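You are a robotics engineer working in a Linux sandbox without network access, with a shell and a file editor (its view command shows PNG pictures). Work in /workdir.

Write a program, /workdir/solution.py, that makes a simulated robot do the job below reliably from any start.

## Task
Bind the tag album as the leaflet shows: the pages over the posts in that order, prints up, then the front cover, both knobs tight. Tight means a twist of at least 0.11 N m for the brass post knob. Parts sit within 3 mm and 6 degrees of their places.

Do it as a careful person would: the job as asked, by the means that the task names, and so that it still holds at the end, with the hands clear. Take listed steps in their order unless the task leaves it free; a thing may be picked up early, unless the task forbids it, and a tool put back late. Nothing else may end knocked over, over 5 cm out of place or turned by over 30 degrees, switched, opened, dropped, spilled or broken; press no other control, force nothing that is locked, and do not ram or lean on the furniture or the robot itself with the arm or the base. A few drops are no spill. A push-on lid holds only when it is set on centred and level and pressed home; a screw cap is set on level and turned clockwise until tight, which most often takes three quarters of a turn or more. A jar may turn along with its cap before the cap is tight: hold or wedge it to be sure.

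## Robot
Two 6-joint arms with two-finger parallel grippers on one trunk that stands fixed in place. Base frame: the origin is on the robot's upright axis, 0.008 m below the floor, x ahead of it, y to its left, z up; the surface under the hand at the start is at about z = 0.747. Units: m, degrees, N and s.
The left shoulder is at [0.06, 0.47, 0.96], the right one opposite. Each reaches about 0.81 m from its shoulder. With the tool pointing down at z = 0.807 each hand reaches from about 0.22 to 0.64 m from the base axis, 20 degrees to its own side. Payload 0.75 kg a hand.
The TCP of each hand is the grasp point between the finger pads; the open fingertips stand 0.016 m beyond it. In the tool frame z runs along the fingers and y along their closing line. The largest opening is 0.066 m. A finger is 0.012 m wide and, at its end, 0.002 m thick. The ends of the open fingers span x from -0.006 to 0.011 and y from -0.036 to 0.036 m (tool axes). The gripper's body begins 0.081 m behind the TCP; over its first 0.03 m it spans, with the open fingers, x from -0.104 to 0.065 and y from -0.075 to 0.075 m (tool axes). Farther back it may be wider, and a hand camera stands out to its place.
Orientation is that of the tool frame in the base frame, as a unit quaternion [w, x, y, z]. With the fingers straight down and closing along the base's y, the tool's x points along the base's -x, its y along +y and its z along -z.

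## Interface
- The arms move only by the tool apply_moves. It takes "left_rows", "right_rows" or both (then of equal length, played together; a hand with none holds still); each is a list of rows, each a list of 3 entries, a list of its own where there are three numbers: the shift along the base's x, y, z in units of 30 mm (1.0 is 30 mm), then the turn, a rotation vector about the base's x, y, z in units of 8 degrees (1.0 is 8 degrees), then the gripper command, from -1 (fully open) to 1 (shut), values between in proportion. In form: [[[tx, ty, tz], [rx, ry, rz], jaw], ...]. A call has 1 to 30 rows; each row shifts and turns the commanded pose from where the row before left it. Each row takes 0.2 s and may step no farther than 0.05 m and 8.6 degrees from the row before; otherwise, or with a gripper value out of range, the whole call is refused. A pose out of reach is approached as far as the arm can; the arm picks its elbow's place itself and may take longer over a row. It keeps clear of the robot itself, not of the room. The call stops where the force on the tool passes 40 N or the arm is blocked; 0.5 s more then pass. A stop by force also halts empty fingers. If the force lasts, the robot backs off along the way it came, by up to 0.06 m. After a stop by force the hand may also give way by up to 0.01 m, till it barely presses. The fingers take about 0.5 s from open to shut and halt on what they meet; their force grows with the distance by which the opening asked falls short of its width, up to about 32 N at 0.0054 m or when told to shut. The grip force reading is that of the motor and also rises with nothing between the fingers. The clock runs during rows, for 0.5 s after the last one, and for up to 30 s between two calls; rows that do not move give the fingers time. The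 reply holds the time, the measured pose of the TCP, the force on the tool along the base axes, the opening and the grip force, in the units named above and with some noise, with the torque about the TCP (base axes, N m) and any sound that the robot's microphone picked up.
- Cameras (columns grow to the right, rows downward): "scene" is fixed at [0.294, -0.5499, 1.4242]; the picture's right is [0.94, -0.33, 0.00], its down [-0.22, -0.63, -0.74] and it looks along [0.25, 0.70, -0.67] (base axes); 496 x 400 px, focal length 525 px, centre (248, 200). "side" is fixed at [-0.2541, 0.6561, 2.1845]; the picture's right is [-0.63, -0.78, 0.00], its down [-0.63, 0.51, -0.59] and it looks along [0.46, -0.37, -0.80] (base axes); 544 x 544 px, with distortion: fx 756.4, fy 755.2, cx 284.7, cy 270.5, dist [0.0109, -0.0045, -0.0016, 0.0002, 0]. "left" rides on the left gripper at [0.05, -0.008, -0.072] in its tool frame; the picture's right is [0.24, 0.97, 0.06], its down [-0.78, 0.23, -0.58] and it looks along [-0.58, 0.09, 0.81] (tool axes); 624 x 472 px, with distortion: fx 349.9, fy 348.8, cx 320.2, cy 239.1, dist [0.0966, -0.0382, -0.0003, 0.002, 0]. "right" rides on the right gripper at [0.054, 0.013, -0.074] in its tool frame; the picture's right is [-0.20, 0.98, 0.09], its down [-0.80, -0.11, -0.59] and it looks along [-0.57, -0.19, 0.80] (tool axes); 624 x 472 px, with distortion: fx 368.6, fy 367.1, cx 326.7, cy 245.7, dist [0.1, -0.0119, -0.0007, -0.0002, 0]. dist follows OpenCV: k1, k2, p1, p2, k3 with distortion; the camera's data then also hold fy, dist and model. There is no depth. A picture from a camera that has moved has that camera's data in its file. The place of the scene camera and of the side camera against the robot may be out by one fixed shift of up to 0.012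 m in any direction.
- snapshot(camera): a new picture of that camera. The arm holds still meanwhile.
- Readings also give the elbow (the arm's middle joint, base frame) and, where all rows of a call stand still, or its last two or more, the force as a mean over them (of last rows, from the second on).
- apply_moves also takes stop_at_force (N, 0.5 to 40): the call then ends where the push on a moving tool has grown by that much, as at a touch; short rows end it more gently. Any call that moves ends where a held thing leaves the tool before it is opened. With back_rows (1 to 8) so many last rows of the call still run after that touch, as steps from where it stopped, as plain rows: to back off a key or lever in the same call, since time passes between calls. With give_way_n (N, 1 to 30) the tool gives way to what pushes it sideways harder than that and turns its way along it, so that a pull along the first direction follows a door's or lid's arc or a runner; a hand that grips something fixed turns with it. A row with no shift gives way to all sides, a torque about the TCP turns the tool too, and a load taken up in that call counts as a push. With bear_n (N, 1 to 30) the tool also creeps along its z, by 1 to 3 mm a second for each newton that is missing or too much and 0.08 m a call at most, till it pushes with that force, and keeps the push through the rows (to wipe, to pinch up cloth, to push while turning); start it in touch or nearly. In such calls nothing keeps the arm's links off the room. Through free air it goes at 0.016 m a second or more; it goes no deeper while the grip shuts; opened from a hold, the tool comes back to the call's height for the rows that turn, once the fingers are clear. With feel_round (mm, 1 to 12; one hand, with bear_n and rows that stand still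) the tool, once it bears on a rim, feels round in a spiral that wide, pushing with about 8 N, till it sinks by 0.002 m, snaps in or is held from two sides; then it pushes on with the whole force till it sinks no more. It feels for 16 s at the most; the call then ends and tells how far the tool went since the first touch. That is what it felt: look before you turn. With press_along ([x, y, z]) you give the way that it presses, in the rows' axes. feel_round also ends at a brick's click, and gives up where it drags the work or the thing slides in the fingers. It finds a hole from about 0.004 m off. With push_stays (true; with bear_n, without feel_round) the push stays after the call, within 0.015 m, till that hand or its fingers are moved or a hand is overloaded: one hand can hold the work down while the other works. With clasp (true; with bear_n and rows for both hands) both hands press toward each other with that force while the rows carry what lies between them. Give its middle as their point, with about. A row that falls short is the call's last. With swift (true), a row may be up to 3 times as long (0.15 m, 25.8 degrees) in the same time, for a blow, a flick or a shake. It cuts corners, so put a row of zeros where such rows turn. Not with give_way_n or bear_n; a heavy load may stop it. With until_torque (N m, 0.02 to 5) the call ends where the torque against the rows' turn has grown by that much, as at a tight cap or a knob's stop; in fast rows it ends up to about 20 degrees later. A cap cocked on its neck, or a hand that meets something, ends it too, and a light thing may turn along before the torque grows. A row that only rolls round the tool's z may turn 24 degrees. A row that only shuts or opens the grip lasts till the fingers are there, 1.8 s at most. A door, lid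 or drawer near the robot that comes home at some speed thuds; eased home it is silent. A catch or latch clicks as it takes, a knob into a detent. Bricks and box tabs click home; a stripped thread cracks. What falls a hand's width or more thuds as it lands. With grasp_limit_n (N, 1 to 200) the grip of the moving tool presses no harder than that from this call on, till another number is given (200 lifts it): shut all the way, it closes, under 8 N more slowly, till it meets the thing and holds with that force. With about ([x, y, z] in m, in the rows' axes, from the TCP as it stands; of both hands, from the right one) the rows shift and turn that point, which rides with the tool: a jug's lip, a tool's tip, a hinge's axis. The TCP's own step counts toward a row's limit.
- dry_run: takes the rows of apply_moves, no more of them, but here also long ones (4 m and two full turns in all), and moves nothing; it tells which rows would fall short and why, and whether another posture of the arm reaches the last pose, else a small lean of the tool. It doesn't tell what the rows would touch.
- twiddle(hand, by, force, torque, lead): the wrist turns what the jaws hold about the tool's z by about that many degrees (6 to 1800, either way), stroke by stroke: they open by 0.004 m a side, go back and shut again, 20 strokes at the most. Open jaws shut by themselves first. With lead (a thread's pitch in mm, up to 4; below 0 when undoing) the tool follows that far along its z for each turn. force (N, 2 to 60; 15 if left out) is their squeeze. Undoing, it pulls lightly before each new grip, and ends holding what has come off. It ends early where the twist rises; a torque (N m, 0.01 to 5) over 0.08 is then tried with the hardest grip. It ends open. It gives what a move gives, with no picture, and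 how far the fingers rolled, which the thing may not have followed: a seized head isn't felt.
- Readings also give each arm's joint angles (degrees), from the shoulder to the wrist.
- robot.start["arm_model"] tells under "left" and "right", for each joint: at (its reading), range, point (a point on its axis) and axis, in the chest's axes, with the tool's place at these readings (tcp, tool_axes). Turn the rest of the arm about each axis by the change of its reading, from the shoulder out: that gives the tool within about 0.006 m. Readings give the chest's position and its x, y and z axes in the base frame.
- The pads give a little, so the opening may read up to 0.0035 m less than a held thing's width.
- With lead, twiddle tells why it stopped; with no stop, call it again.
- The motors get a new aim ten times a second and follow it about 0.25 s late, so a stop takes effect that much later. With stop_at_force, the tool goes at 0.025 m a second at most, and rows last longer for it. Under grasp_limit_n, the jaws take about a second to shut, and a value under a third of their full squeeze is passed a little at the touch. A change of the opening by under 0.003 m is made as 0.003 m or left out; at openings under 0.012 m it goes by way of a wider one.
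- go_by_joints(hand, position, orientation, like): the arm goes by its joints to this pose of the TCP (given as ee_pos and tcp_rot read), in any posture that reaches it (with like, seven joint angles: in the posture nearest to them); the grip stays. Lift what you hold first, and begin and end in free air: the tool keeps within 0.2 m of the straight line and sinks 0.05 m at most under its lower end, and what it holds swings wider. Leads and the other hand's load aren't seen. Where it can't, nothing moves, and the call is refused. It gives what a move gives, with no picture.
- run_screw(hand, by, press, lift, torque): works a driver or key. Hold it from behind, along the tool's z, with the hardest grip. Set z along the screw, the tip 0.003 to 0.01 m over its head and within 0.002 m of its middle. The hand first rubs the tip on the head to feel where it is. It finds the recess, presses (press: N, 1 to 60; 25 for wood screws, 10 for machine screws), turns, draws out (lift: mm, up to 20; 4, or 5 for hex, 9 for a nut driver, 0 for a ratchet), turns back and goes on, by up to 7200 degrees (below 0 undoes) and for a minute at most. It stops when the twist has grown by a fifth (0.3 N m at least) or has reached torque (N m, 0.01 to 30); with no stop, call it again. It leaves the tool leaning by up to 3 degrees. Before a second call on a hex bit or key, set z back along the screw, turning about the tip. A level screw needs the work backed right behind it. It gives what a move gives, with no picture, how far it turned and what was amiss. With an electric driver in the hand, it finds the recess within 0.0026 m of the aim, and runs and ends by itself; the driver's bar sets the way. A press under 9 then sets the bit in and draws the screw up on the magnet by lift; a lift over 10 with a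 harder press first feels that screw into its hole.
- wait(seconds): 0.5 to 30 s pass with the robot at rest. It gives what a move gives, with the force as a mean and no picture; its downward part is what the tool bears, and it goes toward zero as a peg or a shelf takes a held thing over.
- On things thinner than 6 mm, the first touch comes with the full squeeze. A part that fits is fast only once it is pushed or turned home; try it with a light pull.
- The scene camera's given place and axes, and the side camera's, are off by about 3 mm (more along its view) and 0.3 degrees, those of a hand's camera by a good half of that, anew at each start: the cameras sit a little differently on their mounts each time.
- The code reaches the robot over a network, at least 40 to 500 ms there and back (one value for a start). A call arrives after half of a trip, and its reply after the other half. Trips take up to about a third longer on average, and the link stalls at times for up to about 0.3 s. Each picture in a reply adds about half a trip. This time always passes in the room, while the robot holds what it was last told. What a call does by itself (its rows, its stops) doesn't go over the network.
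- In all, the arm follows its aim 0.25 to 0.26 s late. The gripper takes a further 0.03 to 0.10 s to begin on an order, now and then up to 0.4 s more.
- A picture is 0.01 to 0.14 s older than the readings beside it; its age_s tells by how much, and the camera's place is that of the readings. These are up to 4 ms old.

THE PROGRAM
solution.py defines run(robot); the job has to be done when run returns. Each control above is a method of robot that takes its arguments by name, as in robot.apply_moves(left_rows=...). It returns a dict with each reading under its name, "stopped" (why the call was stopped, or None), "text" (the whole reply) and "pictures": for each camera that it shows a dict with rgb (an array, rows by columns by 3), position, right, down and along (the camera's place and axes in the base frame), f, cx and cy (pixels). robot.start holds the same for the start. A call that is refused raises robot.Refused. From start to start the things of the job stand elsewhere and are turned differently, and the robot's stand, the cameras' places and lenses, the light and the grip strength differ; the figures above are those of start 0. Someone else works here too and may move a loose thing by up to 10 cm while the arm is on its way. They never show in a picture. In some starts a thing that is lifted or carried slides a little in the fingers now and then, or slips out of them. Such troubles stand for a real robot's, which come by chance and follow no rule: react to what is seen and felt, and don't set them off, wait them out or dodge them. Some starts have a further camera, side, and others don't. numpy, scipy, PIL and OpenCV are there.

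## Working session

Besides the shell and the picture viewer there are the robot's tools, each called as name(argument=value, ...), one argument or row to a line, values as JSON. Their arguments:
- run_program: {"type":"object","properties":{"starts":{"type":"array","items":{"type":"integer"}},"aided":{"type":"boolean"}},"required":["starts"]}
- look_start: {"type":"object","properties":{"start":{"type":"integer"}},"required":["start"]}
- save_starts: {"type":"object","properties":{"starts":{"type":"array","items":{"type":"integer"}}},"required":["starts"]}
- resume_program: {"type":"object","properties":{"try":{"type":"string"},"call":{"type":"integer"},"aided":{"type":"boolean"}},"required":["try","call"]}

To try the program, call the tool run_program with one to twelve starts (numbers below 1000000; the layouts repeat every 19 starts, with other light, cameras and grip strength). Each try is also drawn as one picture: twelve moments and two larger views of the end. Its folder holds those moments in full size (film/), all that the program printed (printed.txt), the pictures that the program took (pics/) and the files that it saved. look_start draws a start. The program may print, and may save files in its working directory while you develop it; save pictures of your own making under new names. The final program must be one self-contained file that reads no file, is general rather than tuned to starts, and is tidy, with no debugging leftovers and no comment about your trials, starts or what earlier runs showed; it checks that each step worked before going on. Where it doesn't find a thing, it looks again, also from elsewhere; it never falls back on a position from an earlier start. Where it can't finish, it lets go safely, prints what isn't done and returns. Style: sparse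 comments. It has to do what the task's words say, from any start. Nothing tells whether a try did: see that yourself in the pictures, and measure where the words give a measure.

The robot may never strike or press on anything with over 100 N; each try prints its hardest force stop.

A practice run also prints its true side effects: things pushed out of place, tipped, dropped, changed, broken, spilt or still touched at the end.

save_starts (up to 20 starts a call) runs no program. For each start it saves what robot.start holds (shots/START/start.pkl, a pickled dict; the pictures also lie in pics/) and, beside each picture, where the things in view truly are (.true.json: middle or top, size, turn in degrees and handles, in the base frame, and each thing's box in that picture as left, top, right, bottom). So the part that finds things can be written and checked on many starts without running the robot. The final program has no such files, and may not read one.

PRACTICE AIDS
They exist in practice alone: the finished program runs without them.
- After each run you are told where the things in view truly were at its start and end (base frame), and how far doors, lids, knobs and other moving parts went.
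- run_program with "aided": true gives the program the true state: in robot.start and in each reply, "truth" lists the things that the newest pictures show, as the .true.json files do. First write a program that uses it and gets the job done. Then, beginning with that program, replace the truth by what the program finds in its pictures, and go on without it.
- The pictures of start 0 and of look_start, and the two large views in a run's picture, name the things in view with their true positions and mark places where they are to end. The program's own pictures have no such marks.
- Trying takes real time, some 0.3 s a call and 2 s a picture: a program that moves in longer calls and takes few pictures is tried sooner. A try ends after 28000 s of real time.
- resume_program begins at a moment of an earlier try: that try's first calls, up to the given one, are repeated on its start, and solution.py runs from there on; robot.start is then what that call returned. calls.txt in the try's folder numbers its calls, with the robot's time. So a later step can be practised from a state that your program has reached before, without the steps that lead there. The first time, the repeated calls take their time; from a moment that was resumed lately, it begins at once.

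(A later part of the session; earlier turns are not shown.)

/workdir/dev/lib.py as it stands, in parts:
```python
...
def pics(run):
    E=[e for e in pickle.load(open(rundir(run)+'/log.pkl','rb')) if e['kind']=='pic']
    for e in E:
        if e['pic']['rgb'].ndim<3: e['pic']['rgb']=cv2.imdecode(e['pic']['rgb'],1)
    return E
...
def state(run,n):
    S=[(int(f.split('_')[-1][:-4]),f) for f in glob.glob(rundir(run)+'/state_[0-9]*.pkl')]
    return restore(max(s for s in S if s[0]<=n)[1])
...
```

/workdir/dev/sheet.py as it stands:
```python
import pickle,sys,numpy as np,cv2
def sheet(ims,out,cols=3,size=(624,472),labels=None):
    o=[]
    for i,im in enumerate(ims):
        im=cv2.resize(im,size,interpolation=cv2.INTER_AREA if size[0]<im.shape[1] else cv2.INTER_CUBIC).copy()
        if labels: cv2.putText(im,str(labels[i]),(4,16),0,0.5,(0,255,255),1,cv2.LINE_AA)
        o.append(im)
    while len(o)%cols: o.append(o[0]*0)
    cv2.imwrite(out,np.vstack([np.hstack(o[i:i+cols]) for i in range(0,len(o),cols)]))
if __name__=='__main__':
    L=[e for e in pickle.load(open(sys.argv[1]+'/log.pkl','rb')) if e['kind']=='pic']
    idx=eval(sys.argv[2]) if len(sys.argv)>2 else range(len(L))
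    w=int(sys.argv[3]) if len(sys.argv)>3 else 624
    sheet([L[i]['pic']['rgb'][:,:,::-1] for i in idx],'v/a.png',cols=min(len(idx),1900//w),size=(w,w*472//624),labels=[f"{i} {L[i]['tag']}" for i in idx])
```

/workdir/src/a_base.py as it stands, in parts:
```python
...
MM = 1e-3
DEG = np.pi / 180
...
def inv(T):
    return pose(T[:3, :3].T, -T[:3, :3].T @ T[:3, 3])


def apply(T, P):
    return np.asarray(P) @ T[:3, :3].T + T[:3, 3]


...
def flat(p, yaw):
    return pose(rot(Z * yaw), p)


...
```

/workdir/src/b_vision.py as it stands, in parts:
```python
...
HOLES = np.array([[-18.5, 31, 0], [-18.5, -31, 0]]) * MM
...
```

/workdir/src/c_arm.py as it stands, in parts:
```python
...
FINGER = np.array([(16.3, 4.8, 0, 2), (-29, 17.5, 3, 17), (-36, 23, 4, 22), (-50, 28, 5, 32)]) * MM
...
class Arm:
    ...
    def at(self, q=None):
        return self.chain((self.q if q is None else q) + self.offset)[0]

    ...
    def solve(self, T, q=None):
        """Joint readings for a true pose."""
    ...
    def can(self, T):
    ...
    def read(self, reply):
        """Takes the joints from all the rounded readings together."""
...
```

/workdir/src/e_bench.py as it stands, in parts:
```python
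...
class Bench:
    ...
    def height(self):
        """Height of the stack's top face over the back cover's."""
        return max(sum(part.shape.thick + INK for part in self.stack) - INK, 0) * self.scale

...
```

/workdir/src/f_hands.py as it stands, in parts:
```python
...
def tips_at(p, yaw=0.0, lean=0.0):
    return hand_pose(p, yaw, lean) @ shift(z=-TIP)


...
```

```bash
cd /workdir && cat dev/lib.py; cat > dev/kz.py <<'E'
exec(open('/workdir/dev/lib.py').read())
run=sys.argv[1]; lo=int(sys.argv[2]); hi=int(sys.argv[3])
for e in pics(run):
    if not e['truth'] or not lo<=e['n']<=hi: continue
    b=[t for t in e['truth'] if 'back' in t['name']]
    if not b: continue
    b=b[0]; Tb=flat(b['centre'],b['yaw']*DEG)
    print(e['n'],e['tag'][4:24],b['centre'],b['yaw'],b.get('tilt'),'|',' '.join(f"{t['name'][:5]}:{(apply(inv(Tb),t['centre'])*1000).round(1).tolist()} y{(t['yaw']-b['yaw'])%360:.0f} t{t.get('tilt')}" for t in e['truth'] if 'knob' in t['name'] or 'front' in t['name']))
E
python3 dev/kz.py 028_start9 500 1010 | cut -c1-250; sed -n 511,570p runs/028_start9/trace.txt | cut -c1-200
```

```text
import pickle,sys,time,json,glob
sys.path.insert(0,'/workdir/dev')
from sheet import sheet
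for _f in sorted(glob.glob('/workdir/src/[a-z]_*.py')): exec(compile(open(_f).read(),_f,'exec'))
np.set_printoptions(precision=2,suppress=True,linewidth=220)
U=slack(1,1,1,1)
def draw(im,view,T,P,col=(0,255,255),k=1):
    for u in (view.pix(apply(T,P))+.5)*k-.5:
        if np.abs(u).max()<5000: cv2.circle(im,tuple(np.rint(u*16).astype(int)),12,col,-1,cv2.LINE_AA,4)
def truth(s):
    T={}
    for f in glob.glob(f'/workdir/shots/{s}/pics/*.true.json'):
        for t in json.load(open(f))['things']: T[(t['name'],tuple(t['centre']))]=t
    return list(T.values())
def rundir(run): return glob.glob(f'/workdir/runs/{run}*')[0]
def pics(run):
    E=[e for e in pickle.load(open(rundir(run)+'/log.pkl','rb')) if e['kind']=='pic']
    for e in E:
        if e['pic']['rgb'].ndim<3: e['pic']['rgb']=cv2.imdecode(e['pic']['rgb'],1)
    return E
def view_of(e,job=None):
    v=View(e['pic'])
    if 'T' in e: v.T=e['T']; v.hidden=np.unpackbits(e['hidden'])[:v.hidden.size].reshape(v.hidden.shape).copy()
    if job: v.arm=job.arms[e['side']=='right']
    return v
def restore(path):
    u=pickle.Unpickler(open(path,'rb')); u.persistent_load=lambda k:None if k=='robot' else globals()[k]
    g=u.load(); return g[1] if isinstance(g,tuple) else g
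def state(run,n):
    S=[(int(f.split('_')[-1][:-4]),f) for f in glob.glob(rundir(run)+'/state_[0-9]*.pkl')]
    return restore(max(s for s in S if s[0]<=n)[1])
def P6(T): return f'{T[:3, 3] / MM} yaw {yaw_of(T) / DEG:.1f} tilt {tilt_of(T) / DEG:.1f}'
509 fasten/grip_knob [0.282, -0.149, 0.77] -98.0 0 | album:[-0.1, 1.0, 14.0] y0 t0 brass:[64.7, 337.3, -9.0] y7 t0 brass:[-18.5, 30.7, 24.0] y235 t0
529 fasten/grip_knob [0.284, -0.149, 0.77] -99.0 0 | album:[-0.0, 0.0, 14.0] y0 t0 brass:[59.1, 336.4, -9.0] y8 t0 brass:[-18.0, 30.6, 23.0] y293 t0
546 fasten/grip_knob [0.28, -0.138, 0.77] -119.0 0 | album:[-0.5, 0.9, 14.0] y359 t0 brass:[-51.8, 345.1, -9.0] y28 t0 brass:[-18.3, 31.0, 23.0] y278 t0
558 fasten/grip_knob [0.28, -0.139, 0.77] -120.0 0 | album:[-0.5, 0.9, 14.0] y0 t0 brass:[-58.7, 343.7, -9.0] y29 t0 brass:[-18.9, 30.7, 23.0] y262 t0
570 fasten/grip_knob [0.281, -0.129, 0.77] -135.0 0 | album:[-0.7, 0.7, 14.0] y359 t0 brass:[-137.9, 323.1, -9.0] y44 t0 brass:[-18.4, 31.1, 23.0] y262 t0
581 fasten/grip_knob [0.282, -0.124, 0.77] -144.0 0 | album:[-0.8, 0.6, 14.0] y359 t0 brass:[-183.0, 301.1, -9.0] y53 t0 brass:[-18.5, 30.7, 23.0] y248 t0
593 fasten/grip_knob [0.283, -0.125, 0.77] -145.0 0 | album:[-0.8, 0.6, 14.0] y0 t0 brass:[-188.0, 296.4, -9.0] y54 t0 brass:[-19.0, 30.4, 23.0] y225 t0
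605 fasten/grip_knob [0.289, -0.113, 0.77] -132.0 0 | album:[-0.0, 0.0, 14.0] y0 t0 brass:[-103.5, 334.7, -9.0] y41 t0 brass:[-18.2, 30.7, 23.0] y211 t0
619 fasten/grip_knob [0.291, -0.106, 0.77] -145.0 0 | album:[0.0, 0.0, 14.0] y0 t0 brass:[-170.5, 307.4, -9.0] y54 t0 brass:[-17.6, 30.6, 23.0] y211 t0
640 see_album/inspect [0.302, -0.092, 0.77] -178.0 0 | album:[-1.0, 1.0, 14.0] y0 t0 brass:[-299.0, 178.5, -9.0] y87 t0 brass:[-17.9, 30.6, 23.0] y211 t0
642 find/search [0.302, -0.092, 0.77] -178.0 0 | album:[-1.0, 1.0, 14.0] y0 t0 brass:[-299.0, 178.5, -9.0] y87 t0 brass:[-17.9, 30.6, 23.0] y211 t0
644 take/inspect [0.302, -0.092, 0.77] -178.0 0 | album:[-1.0, 1.0, 14.0] y0 t0 brass:[-299.0, 178.5, -9.0] y87 t0 brass:[-17.9, 30.6, 23.0] y211 t0
646 take/inspect [0.302, -0.092, 0.77] -178.0 0 | album:[-1.0, 1.0, 14.0] y0 t0 brass:[-299.0, 178.5, -9.0] y87 t0 brass:[-17.9, 30.6, 23.0] y211 t0
650 carry/take [0.302, -0.092, 0.77] -178.0 0 | album:[-1.0, 1.0, 14.0] y0 t0 brass:[-299.0, 178.5, -9.0] y87 t0 brass:[-17.9, 30.6, 23.0] y211 t0
653 carry/take [0.302, -0.092, 0.77] -178.0 0 | album:[-1.0, 1.0, 14.0] y0 t0 brass:[-299.0, 178.5, -9.0] y87 t0 brass:[-17.9, 30.6, 23.0] y211 t0
656 carry/put [0.302, -0.092, 0.77] -178.0 0 | album:[-1.0, 1.0, 14.0] y0 t0 brass:[27.4, 126.1, 55.0] y88 t0 brass:[-17.9, 30.6, 23.0] y211 t0
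665 take/inspect [0.302, -0.092, 0.77] -178.0 0 | album:[-1.0, 1.0, 14.0] y0 t0 brass:[27.3, 124.1, -17.0] y87 t0 brass:[-17.9, 30.6, 23.0] y211 t0
667 take/inspect [0.302, -0.092, 0.77] -178.0 0 | album:[-1.0, 1.0, 14.0] y0 t0 brass:[27.3, 124.1, -17.0] y87 t0 brass:[-17.9, 30.6, 23.0] y211 t0
670 fetch/take [0.302, -0.092, 0.77] -178.0 0 | album:[-1.0, 1.0, 14.0] y0 t0 brass:[27.3, 124.1, -17.0] y87 t0 brass:[-17.9, 30.6, 23.0] y211 t0
673 fetch/take [0.302, -0.092, 0.77] -178.0 0 | album:[-1.0, 1.0, 14.0] y0 t0 brass:[27.4, 125.1, -17.0] y87 t0 brass:[-17.9, 30.6, 23.0] y211 t0
677 offer/see_posts [0.302, -0.092, 0.77] -178.0 0 | album:[-1.0, 1.0, 14.0] y0 t0 brass:[-9.0, -27.7, 44.0] y297 t0 brass:[-17.9, 30.6, 23.0] y211 t0
685 fasten/cap [0.302, -0.092, 0.77] -178.0 0 | album:[-1.0, 1.0, 14.0] y0 t0 brass:[-20.1, -32.3, 35.0] y296 t1 brass:[-17.9, 30.6, 23.0] y211 t0
689 cap/start_thread [0.302, -0.093, 0.77] -178.0 0 | album:[-1.0, 0.0, 14.0] y359 t0 brass:[-18.1, -31.4, 28.0] y356 t0 brass:[-17.9, 30.6, 23.0] y210 t0
695 fasten/grip_knob [0.302, -0.093, 0.77] -178.0 0 | album:[-1.0, 0.0, 14.0] y359 t0 brass:[-18.1, -31.4, 28.0] y356 t0 brass:[-17.9, 30.6, 23.0] y211 t0
714 fasten/grip_knob [0.302, -0.094, 0.77] -179.0 0 | album:[-1.0, 1.0, 14.0] y359 t0 brass:[-18.5, -30.7, 27.0] y57 t0 brass:[-18.5, 31.3, 23.0] y210 t0
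735 fasten/grip_knob [0.302, -0.095, 0.77] 180.0 0 | album:[-1.0, 1.0, 14.0] y0 t0 brass:[-18.0, -30.0, 26.0] y117 t0 brass:[-18.0, 31.0, 23.0] y211 t0
755 fasten/grip_knob [0.303, -0.097, 0.77] 178.0 0 | album:[-0.0, 1.0, 14.0] y0 t0 brass:[-17.9, -30.6, 26.0] y178 t0 brass:[-18.1, 30.4, 23.0] y211 t0
774 fasten/grip_knob [0.303, -0.099, 0.77] 177.0 0 | album:[0.0, 0.0, 14.0] y0 t0 brass:[-18.4, -31.0, 25.0] y239 t0 brass:[-18.6, 30.1, 23.0] y211 t0
794 fasten/grip_knob [0.304, -0.101, 0.77] 175.0 0 | album:[-1.0, -0.1, 14.0] y0 t0 brass:[-18.4, -30.7, 24.0] y299 t0 brass:[-18.7, 30.5, 23.0] y211 t0
816 fasten/grip_knob [0.305, -0.101, 0.77] 174.0 0 | album:[0.0, -0.0, 14.0] y0 t0 brass:[-17.9, -31.0, 24.0] y358 t0 brass:[-18.3, 30.3, 23.0] y211 t0
843 fasten/grip_knob [0.301, -0.098, 0.77] 163.0 0 | album:[0.0, 0.0, 14.0] y359 t0 brass:[-18.8, -30.8, 23.0] y152 t0 brass:[-17.9, 31.1, 23.0] y211 t0
856 see_album/inspect [0.226, -0.146, 0.77] -138.0 0 | album:[-0.7, 0.7, 14.0] y0 t0 brass:[-18.2, -30.7, 23.0] y153 t0 brass:[-19.3, 30.9, 23.0] y211 t0
858 see_album/inspect [0.226, -0.146, 0.77] -138.0 0 | album:[-0.7, 0.7, 14.0] y0 t0 brass:[-18.2, -30.7, 23.0] y153 t0 brass:[-19.3, 30.9, 23.0] y211 t0
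860 see_album/inspect [0.226, -0.146, 0.77] -138.0 0 | album:[-0.7, 0.7, 14.0] y0 t0 brass:[-18.2, -30.7, 23.0] y153 t0 brass:[-19.3, 30.9, 23.0] y211 t0
862 find/search [0.226, -0.146, 0.77] -138.0 0 | album:[-0.7, 0.7, 14.0] y0 t0 brass:[-18.2, -30.7, 23.0] y153 t0 brass:[-19.3, 30.9, 23.0] y211 t0
864 see_album/inspect [0.226, -0.146, 0.77] -138.0 0 | album:[-0.7, 0.7, 14.0] y0 t0 brass:[-18.2, -30.7, 23.0] y153 t0 brass:[-19.3, 30.9, 23.0] y211 t0
867 fasten/grip_knob [0.226, -0.146, 0.77] -138.0 0 | album:[-0.7, 0.7, 14.0] y0 t0 brass:[-18.2, -30.7, 23.0] y153 t0 brass:[-19.3, 30.9, 23.0] y211 t0
884 fasten/grip_knob [0.225, -0.149, 0.77] -144.0 0 | album:[0.0, 0.0, 14.0] y0 t0 brass:[-17.9, -31.5, 23.0] y67 t0 brass:[-18.5, 30.7, 23.0] y211 t0
897 see_album/inspect [0.227, -0.143, 0.77] -136.0 0 | album:[-0.7, 0.7, 14.0] y0 t0 brass:[-18.6, -30.7, 23.0] y34 t0 brass:[-18.2, 30.1, 23.0] y212 t0
899 find/search [0.227, -0.143, 0.77] -136.0 0 | album:[-0.7, 0.7, 14.0] y0 t0 brass:[-18.6, -30.7, 23.0] y34 t0 brass:[-18.2, 30.1, 23.0] y212 t0
901 find/search [0.227, -0.143, 0.77] -136.0 0 | album:[-0.7, 0.7, 14.0] y0 t0 brass:[-18.6, -30.7, 23.0] y34 t0 brass:[-18.2, 30.1, 23.0] y212 t0
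903 find/search [0.227, -0.143, 0.77] -136.0 0 | album:[-0.7, 0.7, 14.0] y0 t0 brass:[-18.6, -30.7, 23.0] y34 t0 brass:[-18.2, 30.1, 23.0] y212 t0
905 find/search [0.227, -0.143, 0.77] -136.0 0 | album:[-0.7, 0.7, 14.0] y0 t0 brass:[-18.6, -30.7, 23.0] y34 t0 brass:[-18.2, 30.1, 23.0] y212 t0
907 find/search [0.227, -0.143, 0.77] -136.0 0 | album:[-0.7, 0.7, 14.0] y0 t0 brass:[-18.6, -30.7, 23.0] y34 t0 brass:[-18.2, 30.1, 23.0] y212 t0
909 find/search [0.227, -0.143, 0.77] -136.0 0 | album:[-0.7, 0.7, 14.0] y0 t0 brass:[-18.6, -30.7, 23.0] y34 t0 brass:[-18.2, 30.1, 23.0] y212 t0
911 find/search [0.227, -0.143, 0.77] -136.0 0 | album:[-0.7, 0.7, 14.0] y0 t0 brass:[-18.6, -30.7, 23.0] y34 t0 brass:[-18.2, 30.1, 23.0] y212 t0
913 find/search [0.227, -0.143, 0.77] -136.0 0 | album:[-0.7, 0.7, 14.0] y0 t0 brass:[-18.6, -30.7, 23.0] y34 t0 brass:[-18.2, 30.1, 23.0] y212 t0
915 find/search [0.227, -0.143, 0.77] -136.0 0 | album:[-0.7, 0.7, 14.0] y0 t0 brass:[-18.6, -30.7, 23.0] y34 t0 brass:[-18.2, 30.1, 23.0] y212 t0
917 find/search [0.227, -0.143, 0.77] -136.0 0 | album:[-0.7, 0.7, 14.0] y0 t0 brass:[-18.6, -30.7, 23.0] y34 t0 brass:[-18.2, 30.1, 23.0] y212 t0
919 find/search [0.227, -0.143, 0.77] -136.0 0 | album:[-0.7, 0.7, 14.0] y0 t0 brass:[-18.6, -30.7, 23.0] y34 t0 brass:[-18.2, 30.1, 23.0] y212 t0
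921 find/search [0.227, -0.143, 0.77] -136.0 0 | album:[-0.7, 0.7, 14.0] y0 t0 brass:[-18.6, -30.7, 23.0] y34 t0 brass:[-18.2, 30.1, 23.0] y212 t0
923 find/search [0.227, -0.143, 0.77] -136.0 0 | album:[-0.7, 0.7, 14.0] y0 t0 brass:[-18.6, -30.7, 23.0] y34 t0 brass:[-18.2, 30.1, 23.0] y212 t0
925 find/search [0.227, -0.143, 0.77] -136.0 0 | album:[-0.7, 0.7, 14.0] y0 t0 brass:[-18.6, -30.7, 23.0] y34 t0 brass:[-18.2, 30.1, 23.0] y212 t0
927 find/search [0.227, -0.143, 0.77] -136.0 0 | album:[-0.7, 0.7, 14.0] y0 t0 brass:[-18.6, -30.7, 23.0] y34 t0 brass:[-18.2, 30.1, 23.0] y212 t0
929 find/search [0.227, -0.143, 0.77] -136.0 0 | album:[-0.7, 0.7, 14.0] y0 t0 brass:[-18.6, -30.7, 23.0] y34 t0 brass:[-18.2, 30.1, 23.0] y212 t0
931 find/search [0.227, -0.143, 0.77] -136.0 0 | album:[-0.7, 0.7, 14.0] y0 t0 brass:[-18.6, -30.7, 23.0] y34 t0 brass:[-18.2, 30.1, 23.0] y212 t0
933 find/search [0.227, -0.143, 0.77] -136.0 0 | album:[-0.7, 0.7, 14.0] y0 t0 brass:[-18.6, -30.7, 23.0] y34 t0 brass:[-18.2, 30.1, 23.0] y212 t0
935 find/search [0.227, -0.143, 0.77] -136.0 0 | album:[-0.7, 0.7, 14.0] y0 t0 brass:[-18.6, -30.7, 23.0] y34 t0 brass:[-18.2, 30.1, 23.0] y212 t0
937 find/search [0.227, -0.143, 0.77] -136.0 0 | album:[-0.7, 0.7, 14.0] y0 t0 brass:[-18.6, -30.7, 23.0] y34 t0 brass:[-18.2, 30.1, 23.0] y212 t0
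939 find/search [0.227, -0.143, 0.77] -136.0 0 | album:[-0.7, 0.7, 14.0] y0 t0 brass:[-18.6, -30.7, 23.0] y34 t0 brass:[-18.2, 30.1, 23.0] y212 t0
941 find/search [0.227, -0.143, 0.77] -136.0 0 | album:[-0.7, 0.7, 14.0] y0 t0 brass:[-18.6, -30.7, 23.0] y34 t0 brass:[-18.2, 30.1, 23.0] y212 t0
943 see_album/inspect [0.227, -0.143, 0.77] -136.0 0 | album:[-0.7, 0.7, 14.0] y0 t0 brass:[-18.6, -30.7, 23.0] y34 t0 brass:[-18.2, 30.1, 23.0] y212 t0
946 fasten/grip_knob [0.227, -0.143, 0.77] -136.0 0 | album:[-0.7, 0.7, 14.0] y0 t0 brass:[-18.6, -30.7, 23.0] y34 t0 brass:[-18.2, 30.1, 23.0] y212 t0
963 fasten/grip_knob [0.226, -0.141, 0.77] -141.0 0 | album:[-0.1, 1.4, 14.0] y1 t0 brass:[-18.8, -31.1, 23.0] y268 t0 brass:[-18.9, 30.7, 23.0] y214 t0
974 fasten/grip_knob [0.219, -0.145, 0.77] -157.0 0 | album:[0.4, 0.9, 14.0] y1 t0 brass:[-18.7, -31.2, 23.0] y268 t0 brass:[-18.5, 30.7, 23.0] y216 t0
977 grip_knob/inspect [0.219, -0.145, 0.77] -157.0 0 | album:[0.4, 0.9, 14.0] y1 t0 brass:[-18.7, -31.2, 23.0] y268 t0 brass:[-18.5, 30.7, 23.0] y216 t0
990 fasten/grip_knob [0.219, -0.145, 0.77] -157.0 0 | album:[-0.5, 1.3, 14.0] y1 t0 brass:[-18.3, -30.3, 23.0] y269 t0 brass:[-18.5, 30.7, 23.0] y216 t0
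1004  fasten/grip_knob [0.205, -0.145, 0.77] 175.0 0 | album:[-0.1, 1.0, 14.0] y1 t0 brass:[-18.4, -30.7, 23.0] y255 t0 brass:[-17.7, 30.6, 23.0] y217 t0
1006  find/search [0.205, -0.145, 0.77] 175.0 0 | album:[-0.1, 1.0, 14.0] y1 t0 brass:[-18.4, -30.7, 23.0] y255 t0 brass:[-17.7, 30.6, 23.0] y217 t0
1008  find/search [0.205, -0.145, 0.77] 175.0 0 | album:[-0.1, 1.0, 14.0] y1 t0 brass:[-18.4, -30.7, 23.0] y255 t0 brass:[-17.7, 30.6, 23.0] y217 t0
   813 twist 0.000 idle 0.036 r
   814 swing miss 0.9 z 809.1
   815 roll q6 -149 lag -0.98 T -0.01 [329.5  -67.68 812.24] -2.3 0.0658
   816 spot right the back cover [ 306.66 -102.8   750.15] yaw 174.5 tilt 0.0 [([0.305, -0.101, 0.77], 174.0, 0)]
   821 aim calls 4 [ 0.01 -0.15  0.27]
   822 swing miss -0.6 z 792.6 True
   825 roll q6 -116 lag 0.38 T 0.04 [327.84 -73.93 792.26] 12.0 0.0157
   826 roll q6 -83 lag 0.49 T 0.02 [327.78 -74.11 792.2 ] 11.5 0.0157
   827 roll q6 -48 lag 0.10 T 0.06 [327.61 -74.03 792.11] 10.3 0.0157
   828 roll q6 -15 lag 0.56 T 0.04 [327.36 -74.02 792.04] 11.4 0.0157
   829 roll q6 19 lag 0.41 T 0.05 [327.36 -73.47 792.05] 12.2 0.0157
   830 roll q6 53 lag 0.79 T 0.13 [327.47 -73.18 791.66] 9.9 0.0161
   832 roll q6 59 lag 0.09 T 0.05 [327.52 -73.36 790.32] 12.4 0.0161
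   833 roll q6 65 lag -0.10 T 0.03 [327.52 -72.98 789.46] 12.4 0.0157
   834 roll q6 70 lag 0.34 T 0.11 [327.24 -72.99 789.01] 11.9 0.0157
   835 roll q6 77 lag 0.18 T 0.17 [326.75 -72.68 788.93] 10.0 0.0157
   836 roll q6 82 lag 0.68 T 0.19 [325.77 -71.87 788.77] 11.3 0.0157
   837 roll q6 88 lag 0.47 T 0.14 [325.31 -71.33 788.71] 9.5 0.0157
   838 roll q6 88 lag -0.46 T 0.03 [325.62 -71.13 788.69] 15.6 0.0157
840 twist 0.133 idle 0.036 r
   841 swing miss 2.4 z 810.6
   842 roll q6 -149 lag -1.21 T -0.01 [333.63 -67.45 812.53] -2.4 0.0655
   843 spot right the back cover [302.95 -99.34 750.77] yaw 162.7 tilt 0.0 [([0.301, -0.098, 0.77], 163.0, 0)]
   844 aim calls 0 [0.15 0.04 0.11]
   845 swing miss -0.3 z 793.0 True
   848 roll q6 -144 lag 0.47 T 0.22 [330.31 -74.87 792.11] 11.7 0.0157
   849 roll q6 -138 lag 0.61 T 0.12 [331.4  -75.12 791.86] 10.9 0.0157
   850 roll q6 -132 lag 0.08 T 0.08 [333.23 -75.16 790.67] 9.1 0.015
   851 roll q6 -126 lag 0.50 T 0.14 [333.67 -75.62 790.63] 9.8 0.015
852 !! stopped in row 1 (right hand): the held thing left the tool; the commanded pose is now the []
852 TROUBLE the right arm was stopped: stopped in row 1 (right hand): the held thi ['turn_knob', 'roll', 'play']
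   856 spot right the back cover False [([0.226, -0.146, 0.77], -138.0, 0)]
   858 spot right the back cover False [([0.226, -0.146, 0.77], -138.0, 0)]
   860 spot right the back cover False [([0.226, -0.146, 0.77], -138.0, 0)]
860 TROUBLE the back cover is not where it was ['fasten', 'see_album', 'inspect']
   862 spot right the back cover [ 228.63 -146.75  751.23] yaw -137.9 tilt 0.0 [([0.226, -0.146, 0.77], -138.0, 0)]
   864 spot right the back cover [ 228.67 -147.32  750.26] yaw -137.7 tilt 0.0 [([0.226, -0.146, 0.77], -138.0, 0)]
   867 spot right the back cover [ 228.9  -147.96  750.32] yaw -137.7 tilt 0.0 [([0.226, -0.146, 0.77], -138.0, 0)]
   870 aim calls 1 [ 0.29  0.21 -0.12]
   871 swing miss -1.0 z 792.2 True
   874 roll q6 -117 lag 0.88 T 0.02 [ 222.3  -114.01  790.58] 10.1 0.0157
   875 roll q6 -83 lag 0.68 T 0.11 [ 222.55 -114.47  790.23] 8.6 0.0157
   876 roll q6 -49 lag 0.77 T 0.12 [ 222.3  -114.41  789.87] 9.4 0.0157
   878 roll q6 -44 lag 0.98 T 0.20 [ 222.73 -115.13  787.76] 12.9 0.0157
   879 roll q6 -44 lag 0.06 T 0.07 [ 222.45 -115.19  787.17] 10.9 0.0154
881 twist 0.084 idle 0.036 r
   882 swing miss 4.5 z 812.7
   883 roll q6 -149 lag -0.77 T -0.01 [ 227.79 -108.26  813.6 ] -2.4 0.0661
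   884 spot right the back cover [ 229.73 -149.22  751.64] yaw -143.6 tilt 0.0 [([0.225, -0.149, 0.77], -144.0, 0)]
   885 aim calls 0 [-0.08  0.05  0.11]
   886 swing miss -1.9 z 791.3 True
   889 roll q6 -144 lag 0.47 T 0.07 [ 228.54 -112.88  789.53] 10.4 0.0123
   890 roll q6 -138 lag 0.41 T 0.05 [ 229.4  -113.54  789.52] 11.7 0.0119
   891 roll q6 -132 lag 0.36 T 0.03 [ 229.74 -114.18  789.66] 10.9 0.0119
   892 roll q6 -126 lag -0.04 T 0.08 [ 230.48 -114.49  789.56] 11.0 0.0112
893 !! stopped in row 2 (right hand): the held thing left the tool; the commanded pose is now the []
893 TROUBLE the right arm was stopped: stopped in row 2 (right hand): the held thi ['turn_knob', 'roll', 'play']
   897 spot right the back cover [ 228.09 -149.99  746.25] yaw -134.9 tilt 0.0 [([0.227, -0.143, 0.77], -136.0, 0)]
   899 spot right a knob False [([0.219, -0.108, 0.793], -102.0, 0), ([0.261, -0.152, 0.793], 76.0, 0)]
   901 spot right a knob False [([0.219, -0.108, 0.793], -102.0, 0), ([0.261, -0.152, 0.793], 76.0, 0)]
```

```bash
cd /workdir && ls runs/028_start9 runs/028_start9/film | head -50; python3 - <<'E'
exec(open('/workdir/dev/lib.py').read())
e=[e for e in pics('028_start9') if e['n']==963][0]
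for t in e['truth']: print(t)
E
grep -h "start \(True\|False\)\|holds" runs/02[678]*/trace.txt
```

```text
runs/028_start9:
calls.txt
film
film.png
log.pkl
pics
printed.txt
solution.py
state_121.pkl
state_148.pkl
state_2.pkl
state_208.pkl
state_238.pkl
state_260.pkl
state_288.pkl
state_312.pkl
state_33.pkl
state_38.pkl
state_637.pkl
state_79.pkl
trace.txt

runs/028_start9/film:
00_0s.png
01_55s.png
02_106s.png
03_152s.png
04_240s.png
05_380s.png
06_582s.png
07_757s.png
08_939s.png
09_1098s.png
10_1355s.png
11_1634s.png
{'name': 'album back cover', 'centre': [0.226, -0.141, 0.77], 'size': [0.056, 0.097, 0.049], 'yaw': -141.0, 'tilt': 0, 'foot_top_z': [0.746, 0.794]}
{'name': 'blue album page', 'centre': [0.229, -0.144, 0.753], 'size': [0.054, 0.103, 0.004], 'yaw': -142.0, 'tilt': 0, 'foot_top_z': [0.75, 0.755]}
{'name': 'yellow album page', 'centre': [0.229, -0.144, 0.757], 'size': [0.054, 0.103, 0.004], 'yaw': -142.0, 'tilt': 0, 'foot_top_z': [0.755, 0.759]}
{'name': 'red album page', 'centre': [0.229, -0.145, 0.762], 'size': [0.054, 0.103, 0.004], 'yaw': -141.0, 'tilt': 0, 'foot_top_z': [0.759, 0.764]}
{'name': 'green album page', 'centre': [0.229, -0.144, 0.766], 'size': [0.054, 0.103, 0.004], 'yaw': -141.0, 'tilt': 0, 'foot_top_z': [0.764, 0.768]}
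{'name': 'pink album page', 'centre': [0.229, -0.145, 0.77], 'size': [0.054, 0.103, 0.004], 'yaw': -141.0, 'tilt': 0, 'foot_top_z': [0.768, 0.773]}
{'name': 'purple album page', 'centre': [0.228, -0.144, 0.775], 'size': [0.054, 0.103, 0.004], 'yaw': -141.0, 'tilt': 0, 'foot_top_z': [0.772, 0.777]}
{'name': 'orange album page', 'centre': [0.23, -0.145, 0.779], 'size': [0.054, 0.103, 0.004], 'yaw': -140.0, 'tilt': 0, 'foot_top_z': [0.777, 0.781]}
{'name': 'album front cover', 'centre': [0.227, -0.142, 0.784], 'size': [0.056, 0.097, 0.005], 'yaw': -140.0, 'tilt': 0, 'foot_top_z': [0.781, 0.786]}
{'name': 'brass post knob', 'centre': [0.221, -0.105, 0.793], 'size': [0.017, 0.017, 0.014], 'yaw': 127.0, 'tilt': 0, 'foot_top_z': [0.786, 0.8]}
{'name': 'brass post knob', 'centre': [0.26, -0.153, 0.793], 'size': [0.017, 0.017, 0.014], 'yaw': 73.0, 'tilt': 0, 'foot_top_z': [0.786, 0.8]}
{'name': 'page board', 'centre': [0.514, 0.287, 0.754], 'size': [0.184, 0.291, 0.016], 'yaw': -95.0, 'tilt': 0, 'foot_top_z': [0.746, 0.762]}
{'name': 'cover board', 'centre': [0.533, -0.179, 0.754], 'size': [0.28, 0.272, 0.016], 'yaw': -87.0, 'tilt': 0, 'foot_top_z': [0.746, 0.762]}
   359 start True 3 depth 4.2
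   534 start True 4 depth 5.1
415 holds True
   415 start True 6 depth -2.0
   654 start True 3 depth 5.2
   397 start True 3 depth 3.7
   606 start True 3 depth 3.1
517 holds True
   517 start True 17 depth -2.0
   694 start True 4 depth 4.4
   452 start True 10 depth 3.3
   373 start True 4 depth 4.9
   357 start True 4 depth 4.5
   689 start True 4 depth 4.3
```

View /workdir/start0/pics/000_scene.png

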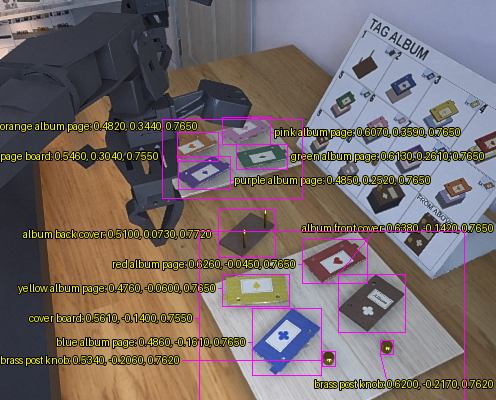

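View /workdir/start0/pics/000_side.png

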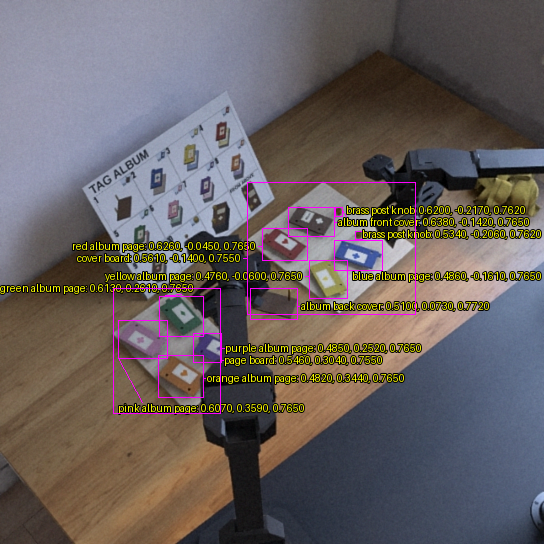

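```bash
cd /workdir && python3 - <<'E'
import cv2,numpy as np
F=['runs/028_start9/film/06_582s.png','runs/028_start9/film/07_757s.png','runs/028_start9/film/09_1098s.png','runs/028_start9/film/05_380s.png']
I=[cv2.imread(f) for f in F]; print([i.shape for i in I])
I=[cv2.resize(i,None,fx=800/i.shape[1],fy=800/i.shape[1],interpolation=cv2.INTER_CUBIC) for i in I]
a=np.vstack([np.hstack(I[:2]),np.hstack(I[2:])]); a=(255*(a/255.)**0.6).astype(np.uint8)
cv2.imwrite('v/a.png',a)
E
```

```text
[(400, 640, 3), (400, 640, 3), (400, 640, 3), (400, 640, 3)]
```

View /workdir/v/a.png

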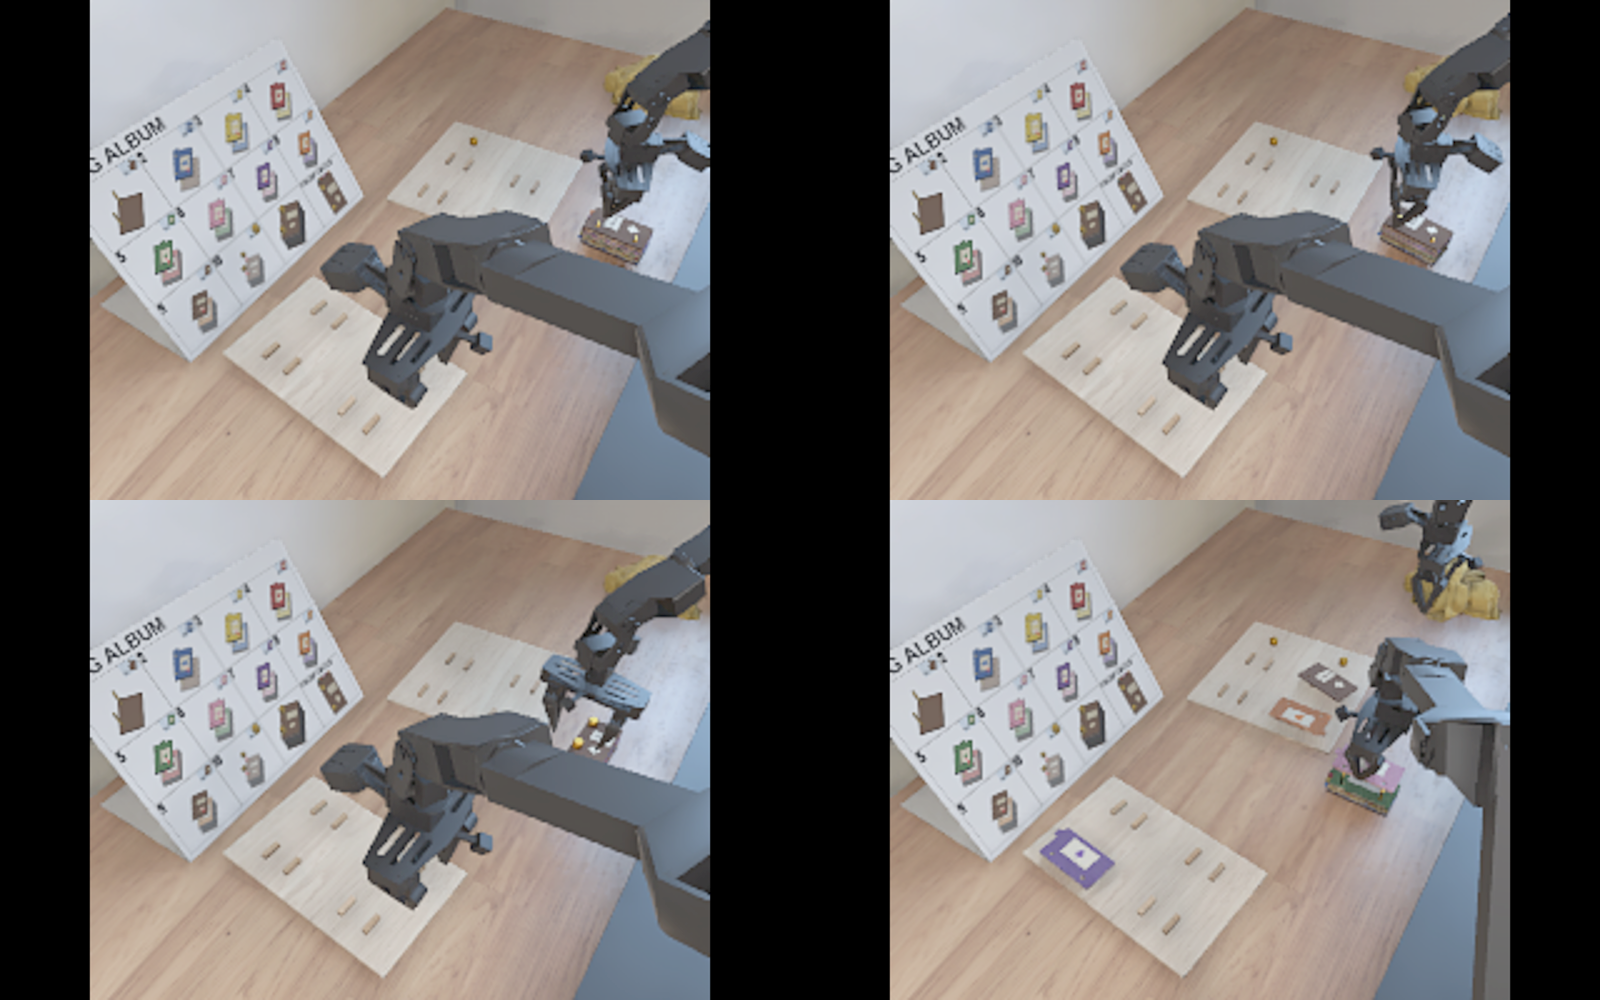

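```bash
cd /workdir && cat > dev/t40.py <<'E'
exec(open('/workdir/dev/lib.py').read())
job=state('028_start9',637); L,R=job.arms
print(L.range/DEG, L.wrist, job.table, job.height())
def box(x,y,z,n=4): return np.array(list(itertools.product(np.linspace(*x,n),np.linspace(*y,n*2),np.linspace(*z,n))))*MM
def body(w):
    P=[box((-30,30),(-75,75),(-81,-105),6),box((-106,-60),(-23,23),(-81,-115)),box((40,66),(-22,22),(-61,-86)),box((-60,35),(-35,35),(-105,-200),6)]
    for z,h,a,b in FINGER/MM:
        for s in (-1,1): P.append(box((-h,h),(s*(w/2+a),s*(w/2+b)),(z,z),2))
    for s in (-1,1): P.append(box((-28,28),(s*(w/2+5),s*(w/2+38)),(-55,-81),3))
    return np.vstack(P)
from scipy.spatial import cKDTree
for yaw in (180,165,195):
  for lean in (-40,-45,50):
    A=flat((0.29,0,job.table+.005),yaw*DEG)
    # left holds the -y end of the album
    for h0 in (8,16):
        H=A@tips_at([0,-0.036,h0*MM-.005],(90 if lean>0 else -90)*DEG,lean*DEG)
        q=L.solve(H); B=apply(H,body(55))
        K=tips_at(apply(A,HOLES[0]+Z*(job.height()+5*MM))); qk=R.solve(K)
        t=cKDTree(B); gaps=[t.query(apply(R.at(np.r_[qk[:5],a*DEG]),body(36)))[0].min()/MM for a in range(-150,151,20)]
        print(yaw,lean,h0,'q',(q/DEG).round(),L.can(H),'low %.0f'%((B[:,2].min()-job.table)/MM), 'low cam %.0f'%((apply(H,box((-106,66),(-23,23),(-81,-115)))[:,2].min()-job.table)/MM),np.round(gaps))
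E
python3 dev/t40.py
```

```text
[[-175.  175.]
 [-104.   70.]
 [   2.  178.]
 [-175.  175.]
 [-105.  126.]
 [-175.  175.]] [-0.  -0.  -0.2] 0.7470746146543706 0.035473786190893385
180 -40 8 q [ 52.  34. 115.  96.  23.  54.] True low 5 low cam 14 [ 8. 14. 10.  8. 15. 14. 16. 15. 12.  8. 14. 10.  8. 10.  7.  9.]
180 -40 16 q [ 52.  32. 115.  94.  23.  57.] True low 13 low cam 22 [ 5.  8.  7.  4.  7.  7.  9.  7. 10.  5.  8.  7.  4.  6.  3.  6.]
180 -45 8 q [ 50.  35. 117. 110.  28.  39.] True low 2 low cam 2 [15. 20. 17. 14. 19. 16. 16. 16. 20. 15. 20. 17. 14. 17. 14. 16.]
180 -45 16 q [ 50.  33. 117. 108.  27.  41.] True low 10 low cam 10 [13. 17. 16. 12. 13.  8.  8.  8. 18. 13. 17. 16. 12. 12.  8. 11.]
180 50 8 q [  49.   36.  119.  119.   33. -151.] True low 4 low cam 20 [ 3.  1.  2.  4.  3.  3.  2.  3.  4.  3.  1.  2.  4. 10.  6.  8.]
180 50 16 q [  49.   35.  119.  117.   33. -149.] True low 12 low cam 28 [ 3.  3.  3.  4.  3.  2.  2.  2.  4.  3.  2.  3.  4. 15. 13. 14.]
165 -40 8 q [ 47.  37. 106.  74.  34.  61.] True low 5 low cam 14 [11.  8. 13.  9.  8. 14. 14. 15. 15. 11.  8. 13.  9.  8.  9.  7.]
165 -40 16 q [ 47.  36. 107.  72.  35.  63.] True low 13 low cam 22 [8. 4. 9. 6. 4. 7. 7. 9. 8. 8. 4. 9. 5. 4. 5. 4.]
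165 -45 8 q [ 45.  38. 108.  83.  37.  51.] True low 2 low cam 2 [18. 14. 21. 16. 15. 17. 16. 16. 18. 18. 14. 21. 16. 15. 16. 14.]
165 -45 16 q [ 45.  37. 108.  82.  37.  52.] True low 10 low cam 10 [17. 12. 17. 14. 13. 11.  8.  8. 12. 17. 12. 17. 14. 13. 11.  8.]
165 50 8 q [  44.   40.  109.   91.   41. -138.] True low 4 low cam 20 [1. 3. 1. 3. 6. 2. 1. 2. 6. 1. 2. 1. 3. 6. 9. 6.]
165 50 16 q [  44.   39.  109.   90.   41. -137.] True low 12 low cam 28 [ 2.  2.  2.  3.  6.  2.  2.  2.  4.  2.  2.  2.  3.  6. 14. 13.]
195 -40 8 q [ 58.  32. 120. 135.  14.  33.] False low 5 low cam 14 [11. 12.  8. 15. 14. 15. 15. 14.  9. 11. 11.  8. 12.  7.  8.  7.]
195 -40 16 q [ 58.  30. 120. 132.  13.  36.] False low 13 low cam 22 [ 7.  8.  4. 12.  6.  8.  7. 12.  5.  7.  8.  4.  7.  3.  5.  3.]
195 -45 8 q [ 57.  33. 122. 148.  22.  19.] False low 2 low cam 2 [16. 19. 14. 22. 16. 16. 16. 22. 15. 16. 19. 14. 19. 14. 16. 14.]
195 -45 16 q [ 57.  31. 123. 146.  21.  21.] False low 10 low cam 10 [15. 17. 12. 19.  8.  8.  8. 21. 13. 15. 17. 12. 15.  8. 10.  8.]
195 50 8 q [  57.   34.  124.  154.   30. -168.] False low 4 low cam 20 [ 1.  2.  4.  6.  2.  1.  2.  9.  4.  1.  2.  4. 13.  6.  8.  6.]
195 50 16 q [  57.   33.  125.  153.   29. -167.] False low 12 low cam 28 [ 2.  3.  3.  8.  2.  1.  1.  8.  4.  2.  3.  3. 17. 13. 14. 13.]
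```

```bash
cd /workdir && for r in 026_start6 026_start7 026_start8 027_start3 028_start11 028_start12; do echo $r; python3 dev/kn.py $r | grep -vE "roll (29|30). album -?[0-3] knobs \{[01]: (29|30)[0-9]" | cut -c1-200; done
```

```text
026_start6
509 roll 52 album 2 knobs {0: 46} T 13 17 14 19 | z 3.8 3.3 3.2
709 roll 136 album 0 knobs {1: 83, 0: -1} T 5 8 12 0 17 22 12 1 | z 4.7 2.2 0.6
729 roll 32 album 0 knobs {1: -1, 0: 0} T 6 4 11 23 28 | z 3.9 1.8 0.9
748 roll 42 album 0 knobs {1: 1, 0: 23} T 8 8 14 17 10 -1 | z 3.6 2.6 0.8
026_start7
563 roll 300 album 6 knobs {0: 280} T 7 4 5 3 4 4 24 20 5 5 9 5 | z 4.0 3.3 0.8
580 roll 68 album 18 knobs {0: 0} T 16 15 13 18 11 -1 | z 4.2 1.9 1.4
603 roll 103 album 4 knobs {0: 81} T 13 16 5 5 2 12 5 18 3 5 16 | z 2.8 1.0 0.5
624 roll 94 album 2 knobs {0: 86} T 19 11 13 7 11 5 13 21 21 22 | z 1.4 0.6 0.4
679 roll 300 album 0 knobs {0: -1, 1: 299} T 3 1 2 9 -2 4 6 8 8 | z 2.6 2.1 1.6
698 roll 300 album 0 knobs {0: 0, 1: 300} T 7 4 2 9 3 -1 3 10 3 | z 3.5 3.0 2.7
718 roll 300 album 0 knobs {0: 1, 1: 300} T 4 5 1 3 0 2 -2 2 2 | z 4.9 4.2 3.8
737 roll 300 album 0 knobs {0: -1, 1: 299} T 2 7 8 0 -1 3 3 0 0 | z 4.4 4.0 3.4
756 roll 300 album 0 knobs {0: 0, 1: 300} T 7 7 0 4 0 2 2 0 -3 | z 3.9 3.4 2.9
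776 roll 300 album 0 knobs {0: 0, 1: 300} T 9 7 8 9 5 3 -2 -1 5 | z 3.2 2.8 2.2
799 roll 272 album 0 knobs {0: 0, 1: 249} T 2 1 5 2 3 7 11 4 1 13 12 17 | z 5.3 4.6 1.7
817 roll 42 album 2 knobs {0: 0, 1: 2} T 19 20 11 19 13 11 | z 3.4 2.4 1.8
836 roll 43 album -17 knobs {0: 0, 1: 42} T 8 4 11 11 12 12 | z 0.6 0.5 0.6
855 roll 41 album 0 knobs {0: 0, 1: 20} T 24 8 14 8 6 11 | z 2.0 0.6 0.5
876 roll 202 album -4 knobs {0: -1, 1: 183} T 6 6 8 9 7 7 7 19 24 28 | z 0.6 -0.1 -0.3
026_start8
541 roll 169 album 2 knobs {0: 166} T 5 3 6 10 2 8 10 11 14 | z 3.6 3.3 3.0
557 roll 33 album 2 knobs {0: 9} T 10 10 20 18 19 | z 2.3 0.8 0.5
753 roll 204 album 6 knobs {1: 169, 0: 1} T 0 -4 4 0 14 19 14 15 16 21 | z 5.9 5.0 3.6
027_start3
515 roll 2 album 4 knobs {0: 300} T 4 -9 0 0 | z 10.3 9.5 10.0
666 roll 104 album 4 knobs {0: 80} T 2 12 14 17 19 19 15 4 | z 7.9 7.5 6.1
835 roll 118 album 0 knobs {1: 98, 0: 1} T 0 4 23 12 12 4 | z 5.3 3.4 2.1
850 roll 23 album 4 knobs {1: 6, 0: 0} T 6 20 23 19 | z 6.2 5.8 5.6
028_start11
452 roll 2 album 0 knobs {0: 299} T 7 -3 | z 11.5 11.1 11.1
580 roll 253 album 0 knobs {0: 241} T 3 -3 5 1 -3 2 12 17 16 12 | z 5.4 4.8 2.0
596 roll 35 album 0 knobs {0: 8} T 14 17 17 14 12 14 | z 4.5 3.1 2.3
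613 roll 41 album 20 knobs {0: 4} T 6 20 19 16 19 19 19 | z 4.5 3.7 3.5
028_start12
495 roll 67 album 18 knobs {0: 46} T 11 23 | z 3.0 2.5 2.5
514 roll 83 album 60 knobs {0: 1} T 11 16 16 17 12 | z 5.4 3.7 2.1
531 roll 29 album 0 knobs {0: 0} T 8 20 11 4 0 | z 4.7 2.9 2.2
557 roll 49 album 29 knobs {0: 0} T 18 15 12 7 | z 4.6 2.9 1.9
596 roll 37 album 17 knobs {0: 2} T 16 14 | z 4.1 0.7 0.7
608 roll 5 album 0 knobs {0: 0} T 16 | z 1.5 1.5 1.5
621 roll 32 album 27 knobs {0: 0} T 20 | z 2.7 2.7 2.7
636 roll 43 album 27 knobs {0: 1} T 18 18 12 | z 4.7 2.9 1.8
648 roll 5 album 0 knobs {0: 0} T 15 | z 1.4 1.4 1.4
662 roll 32 album 6 knobs {0: 26} T 7 | z 0.5 0.5 0.5
681 roll 29 album 27 knobs {0: 0} T 21 | z 1.1 1.1 1.1
697 roll 32 album 4 knobs {0: -2} T 5 | z 0.6 0.6 0.6
714 roll 48 album 27 knobs {0: 0} T 15 19 10 12 | z 6.5 2.5 2.1
726 roll 11 album 0 knobs {0: 0} T 13 14 | z 2.5 1.2 1.2
740 roll 43 album 27 knobs {0: 0} T 21 14 6 | z 4.3 3.2 2.2
753 roll 12 album 0 knobs {0: 0} T 9 8 | z 3.5 2.2 2.2
764 roll 34 album 22 knobs {0: 10} T 5 | z 1.7 1.7 1.7
779 roll 135 album 0 knobs {0: 132} T 7 6 8 5 | z 3.7 2.4 2.2
797 roll 169 album 2 knobs {0: 102} T 4 3 5 9 5 | z 3.7 3.7 1.5
812 roll 36 album 0 knobs {0: 1} T 19 16 | z 2.9 1.9 1.9
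825 roll 5 album 0 knobs {0: 0} T 11 | z 1.8 1.8 1.8
837 roll 32 album 6 knobs {0: -1} T 16 | z 0.2 0.2 0.2
854 roll 66 album 6 knobs {0: 0} T 0 9 | z 2.7 0.7 0.7
865 roll 32 album 4 knobs {0: 0} T 7 | z 0.9 0.9 0.9
882 roll 33 album 13 knobs {0: 0} T 13 | z 2.1 2.1 2.1
```

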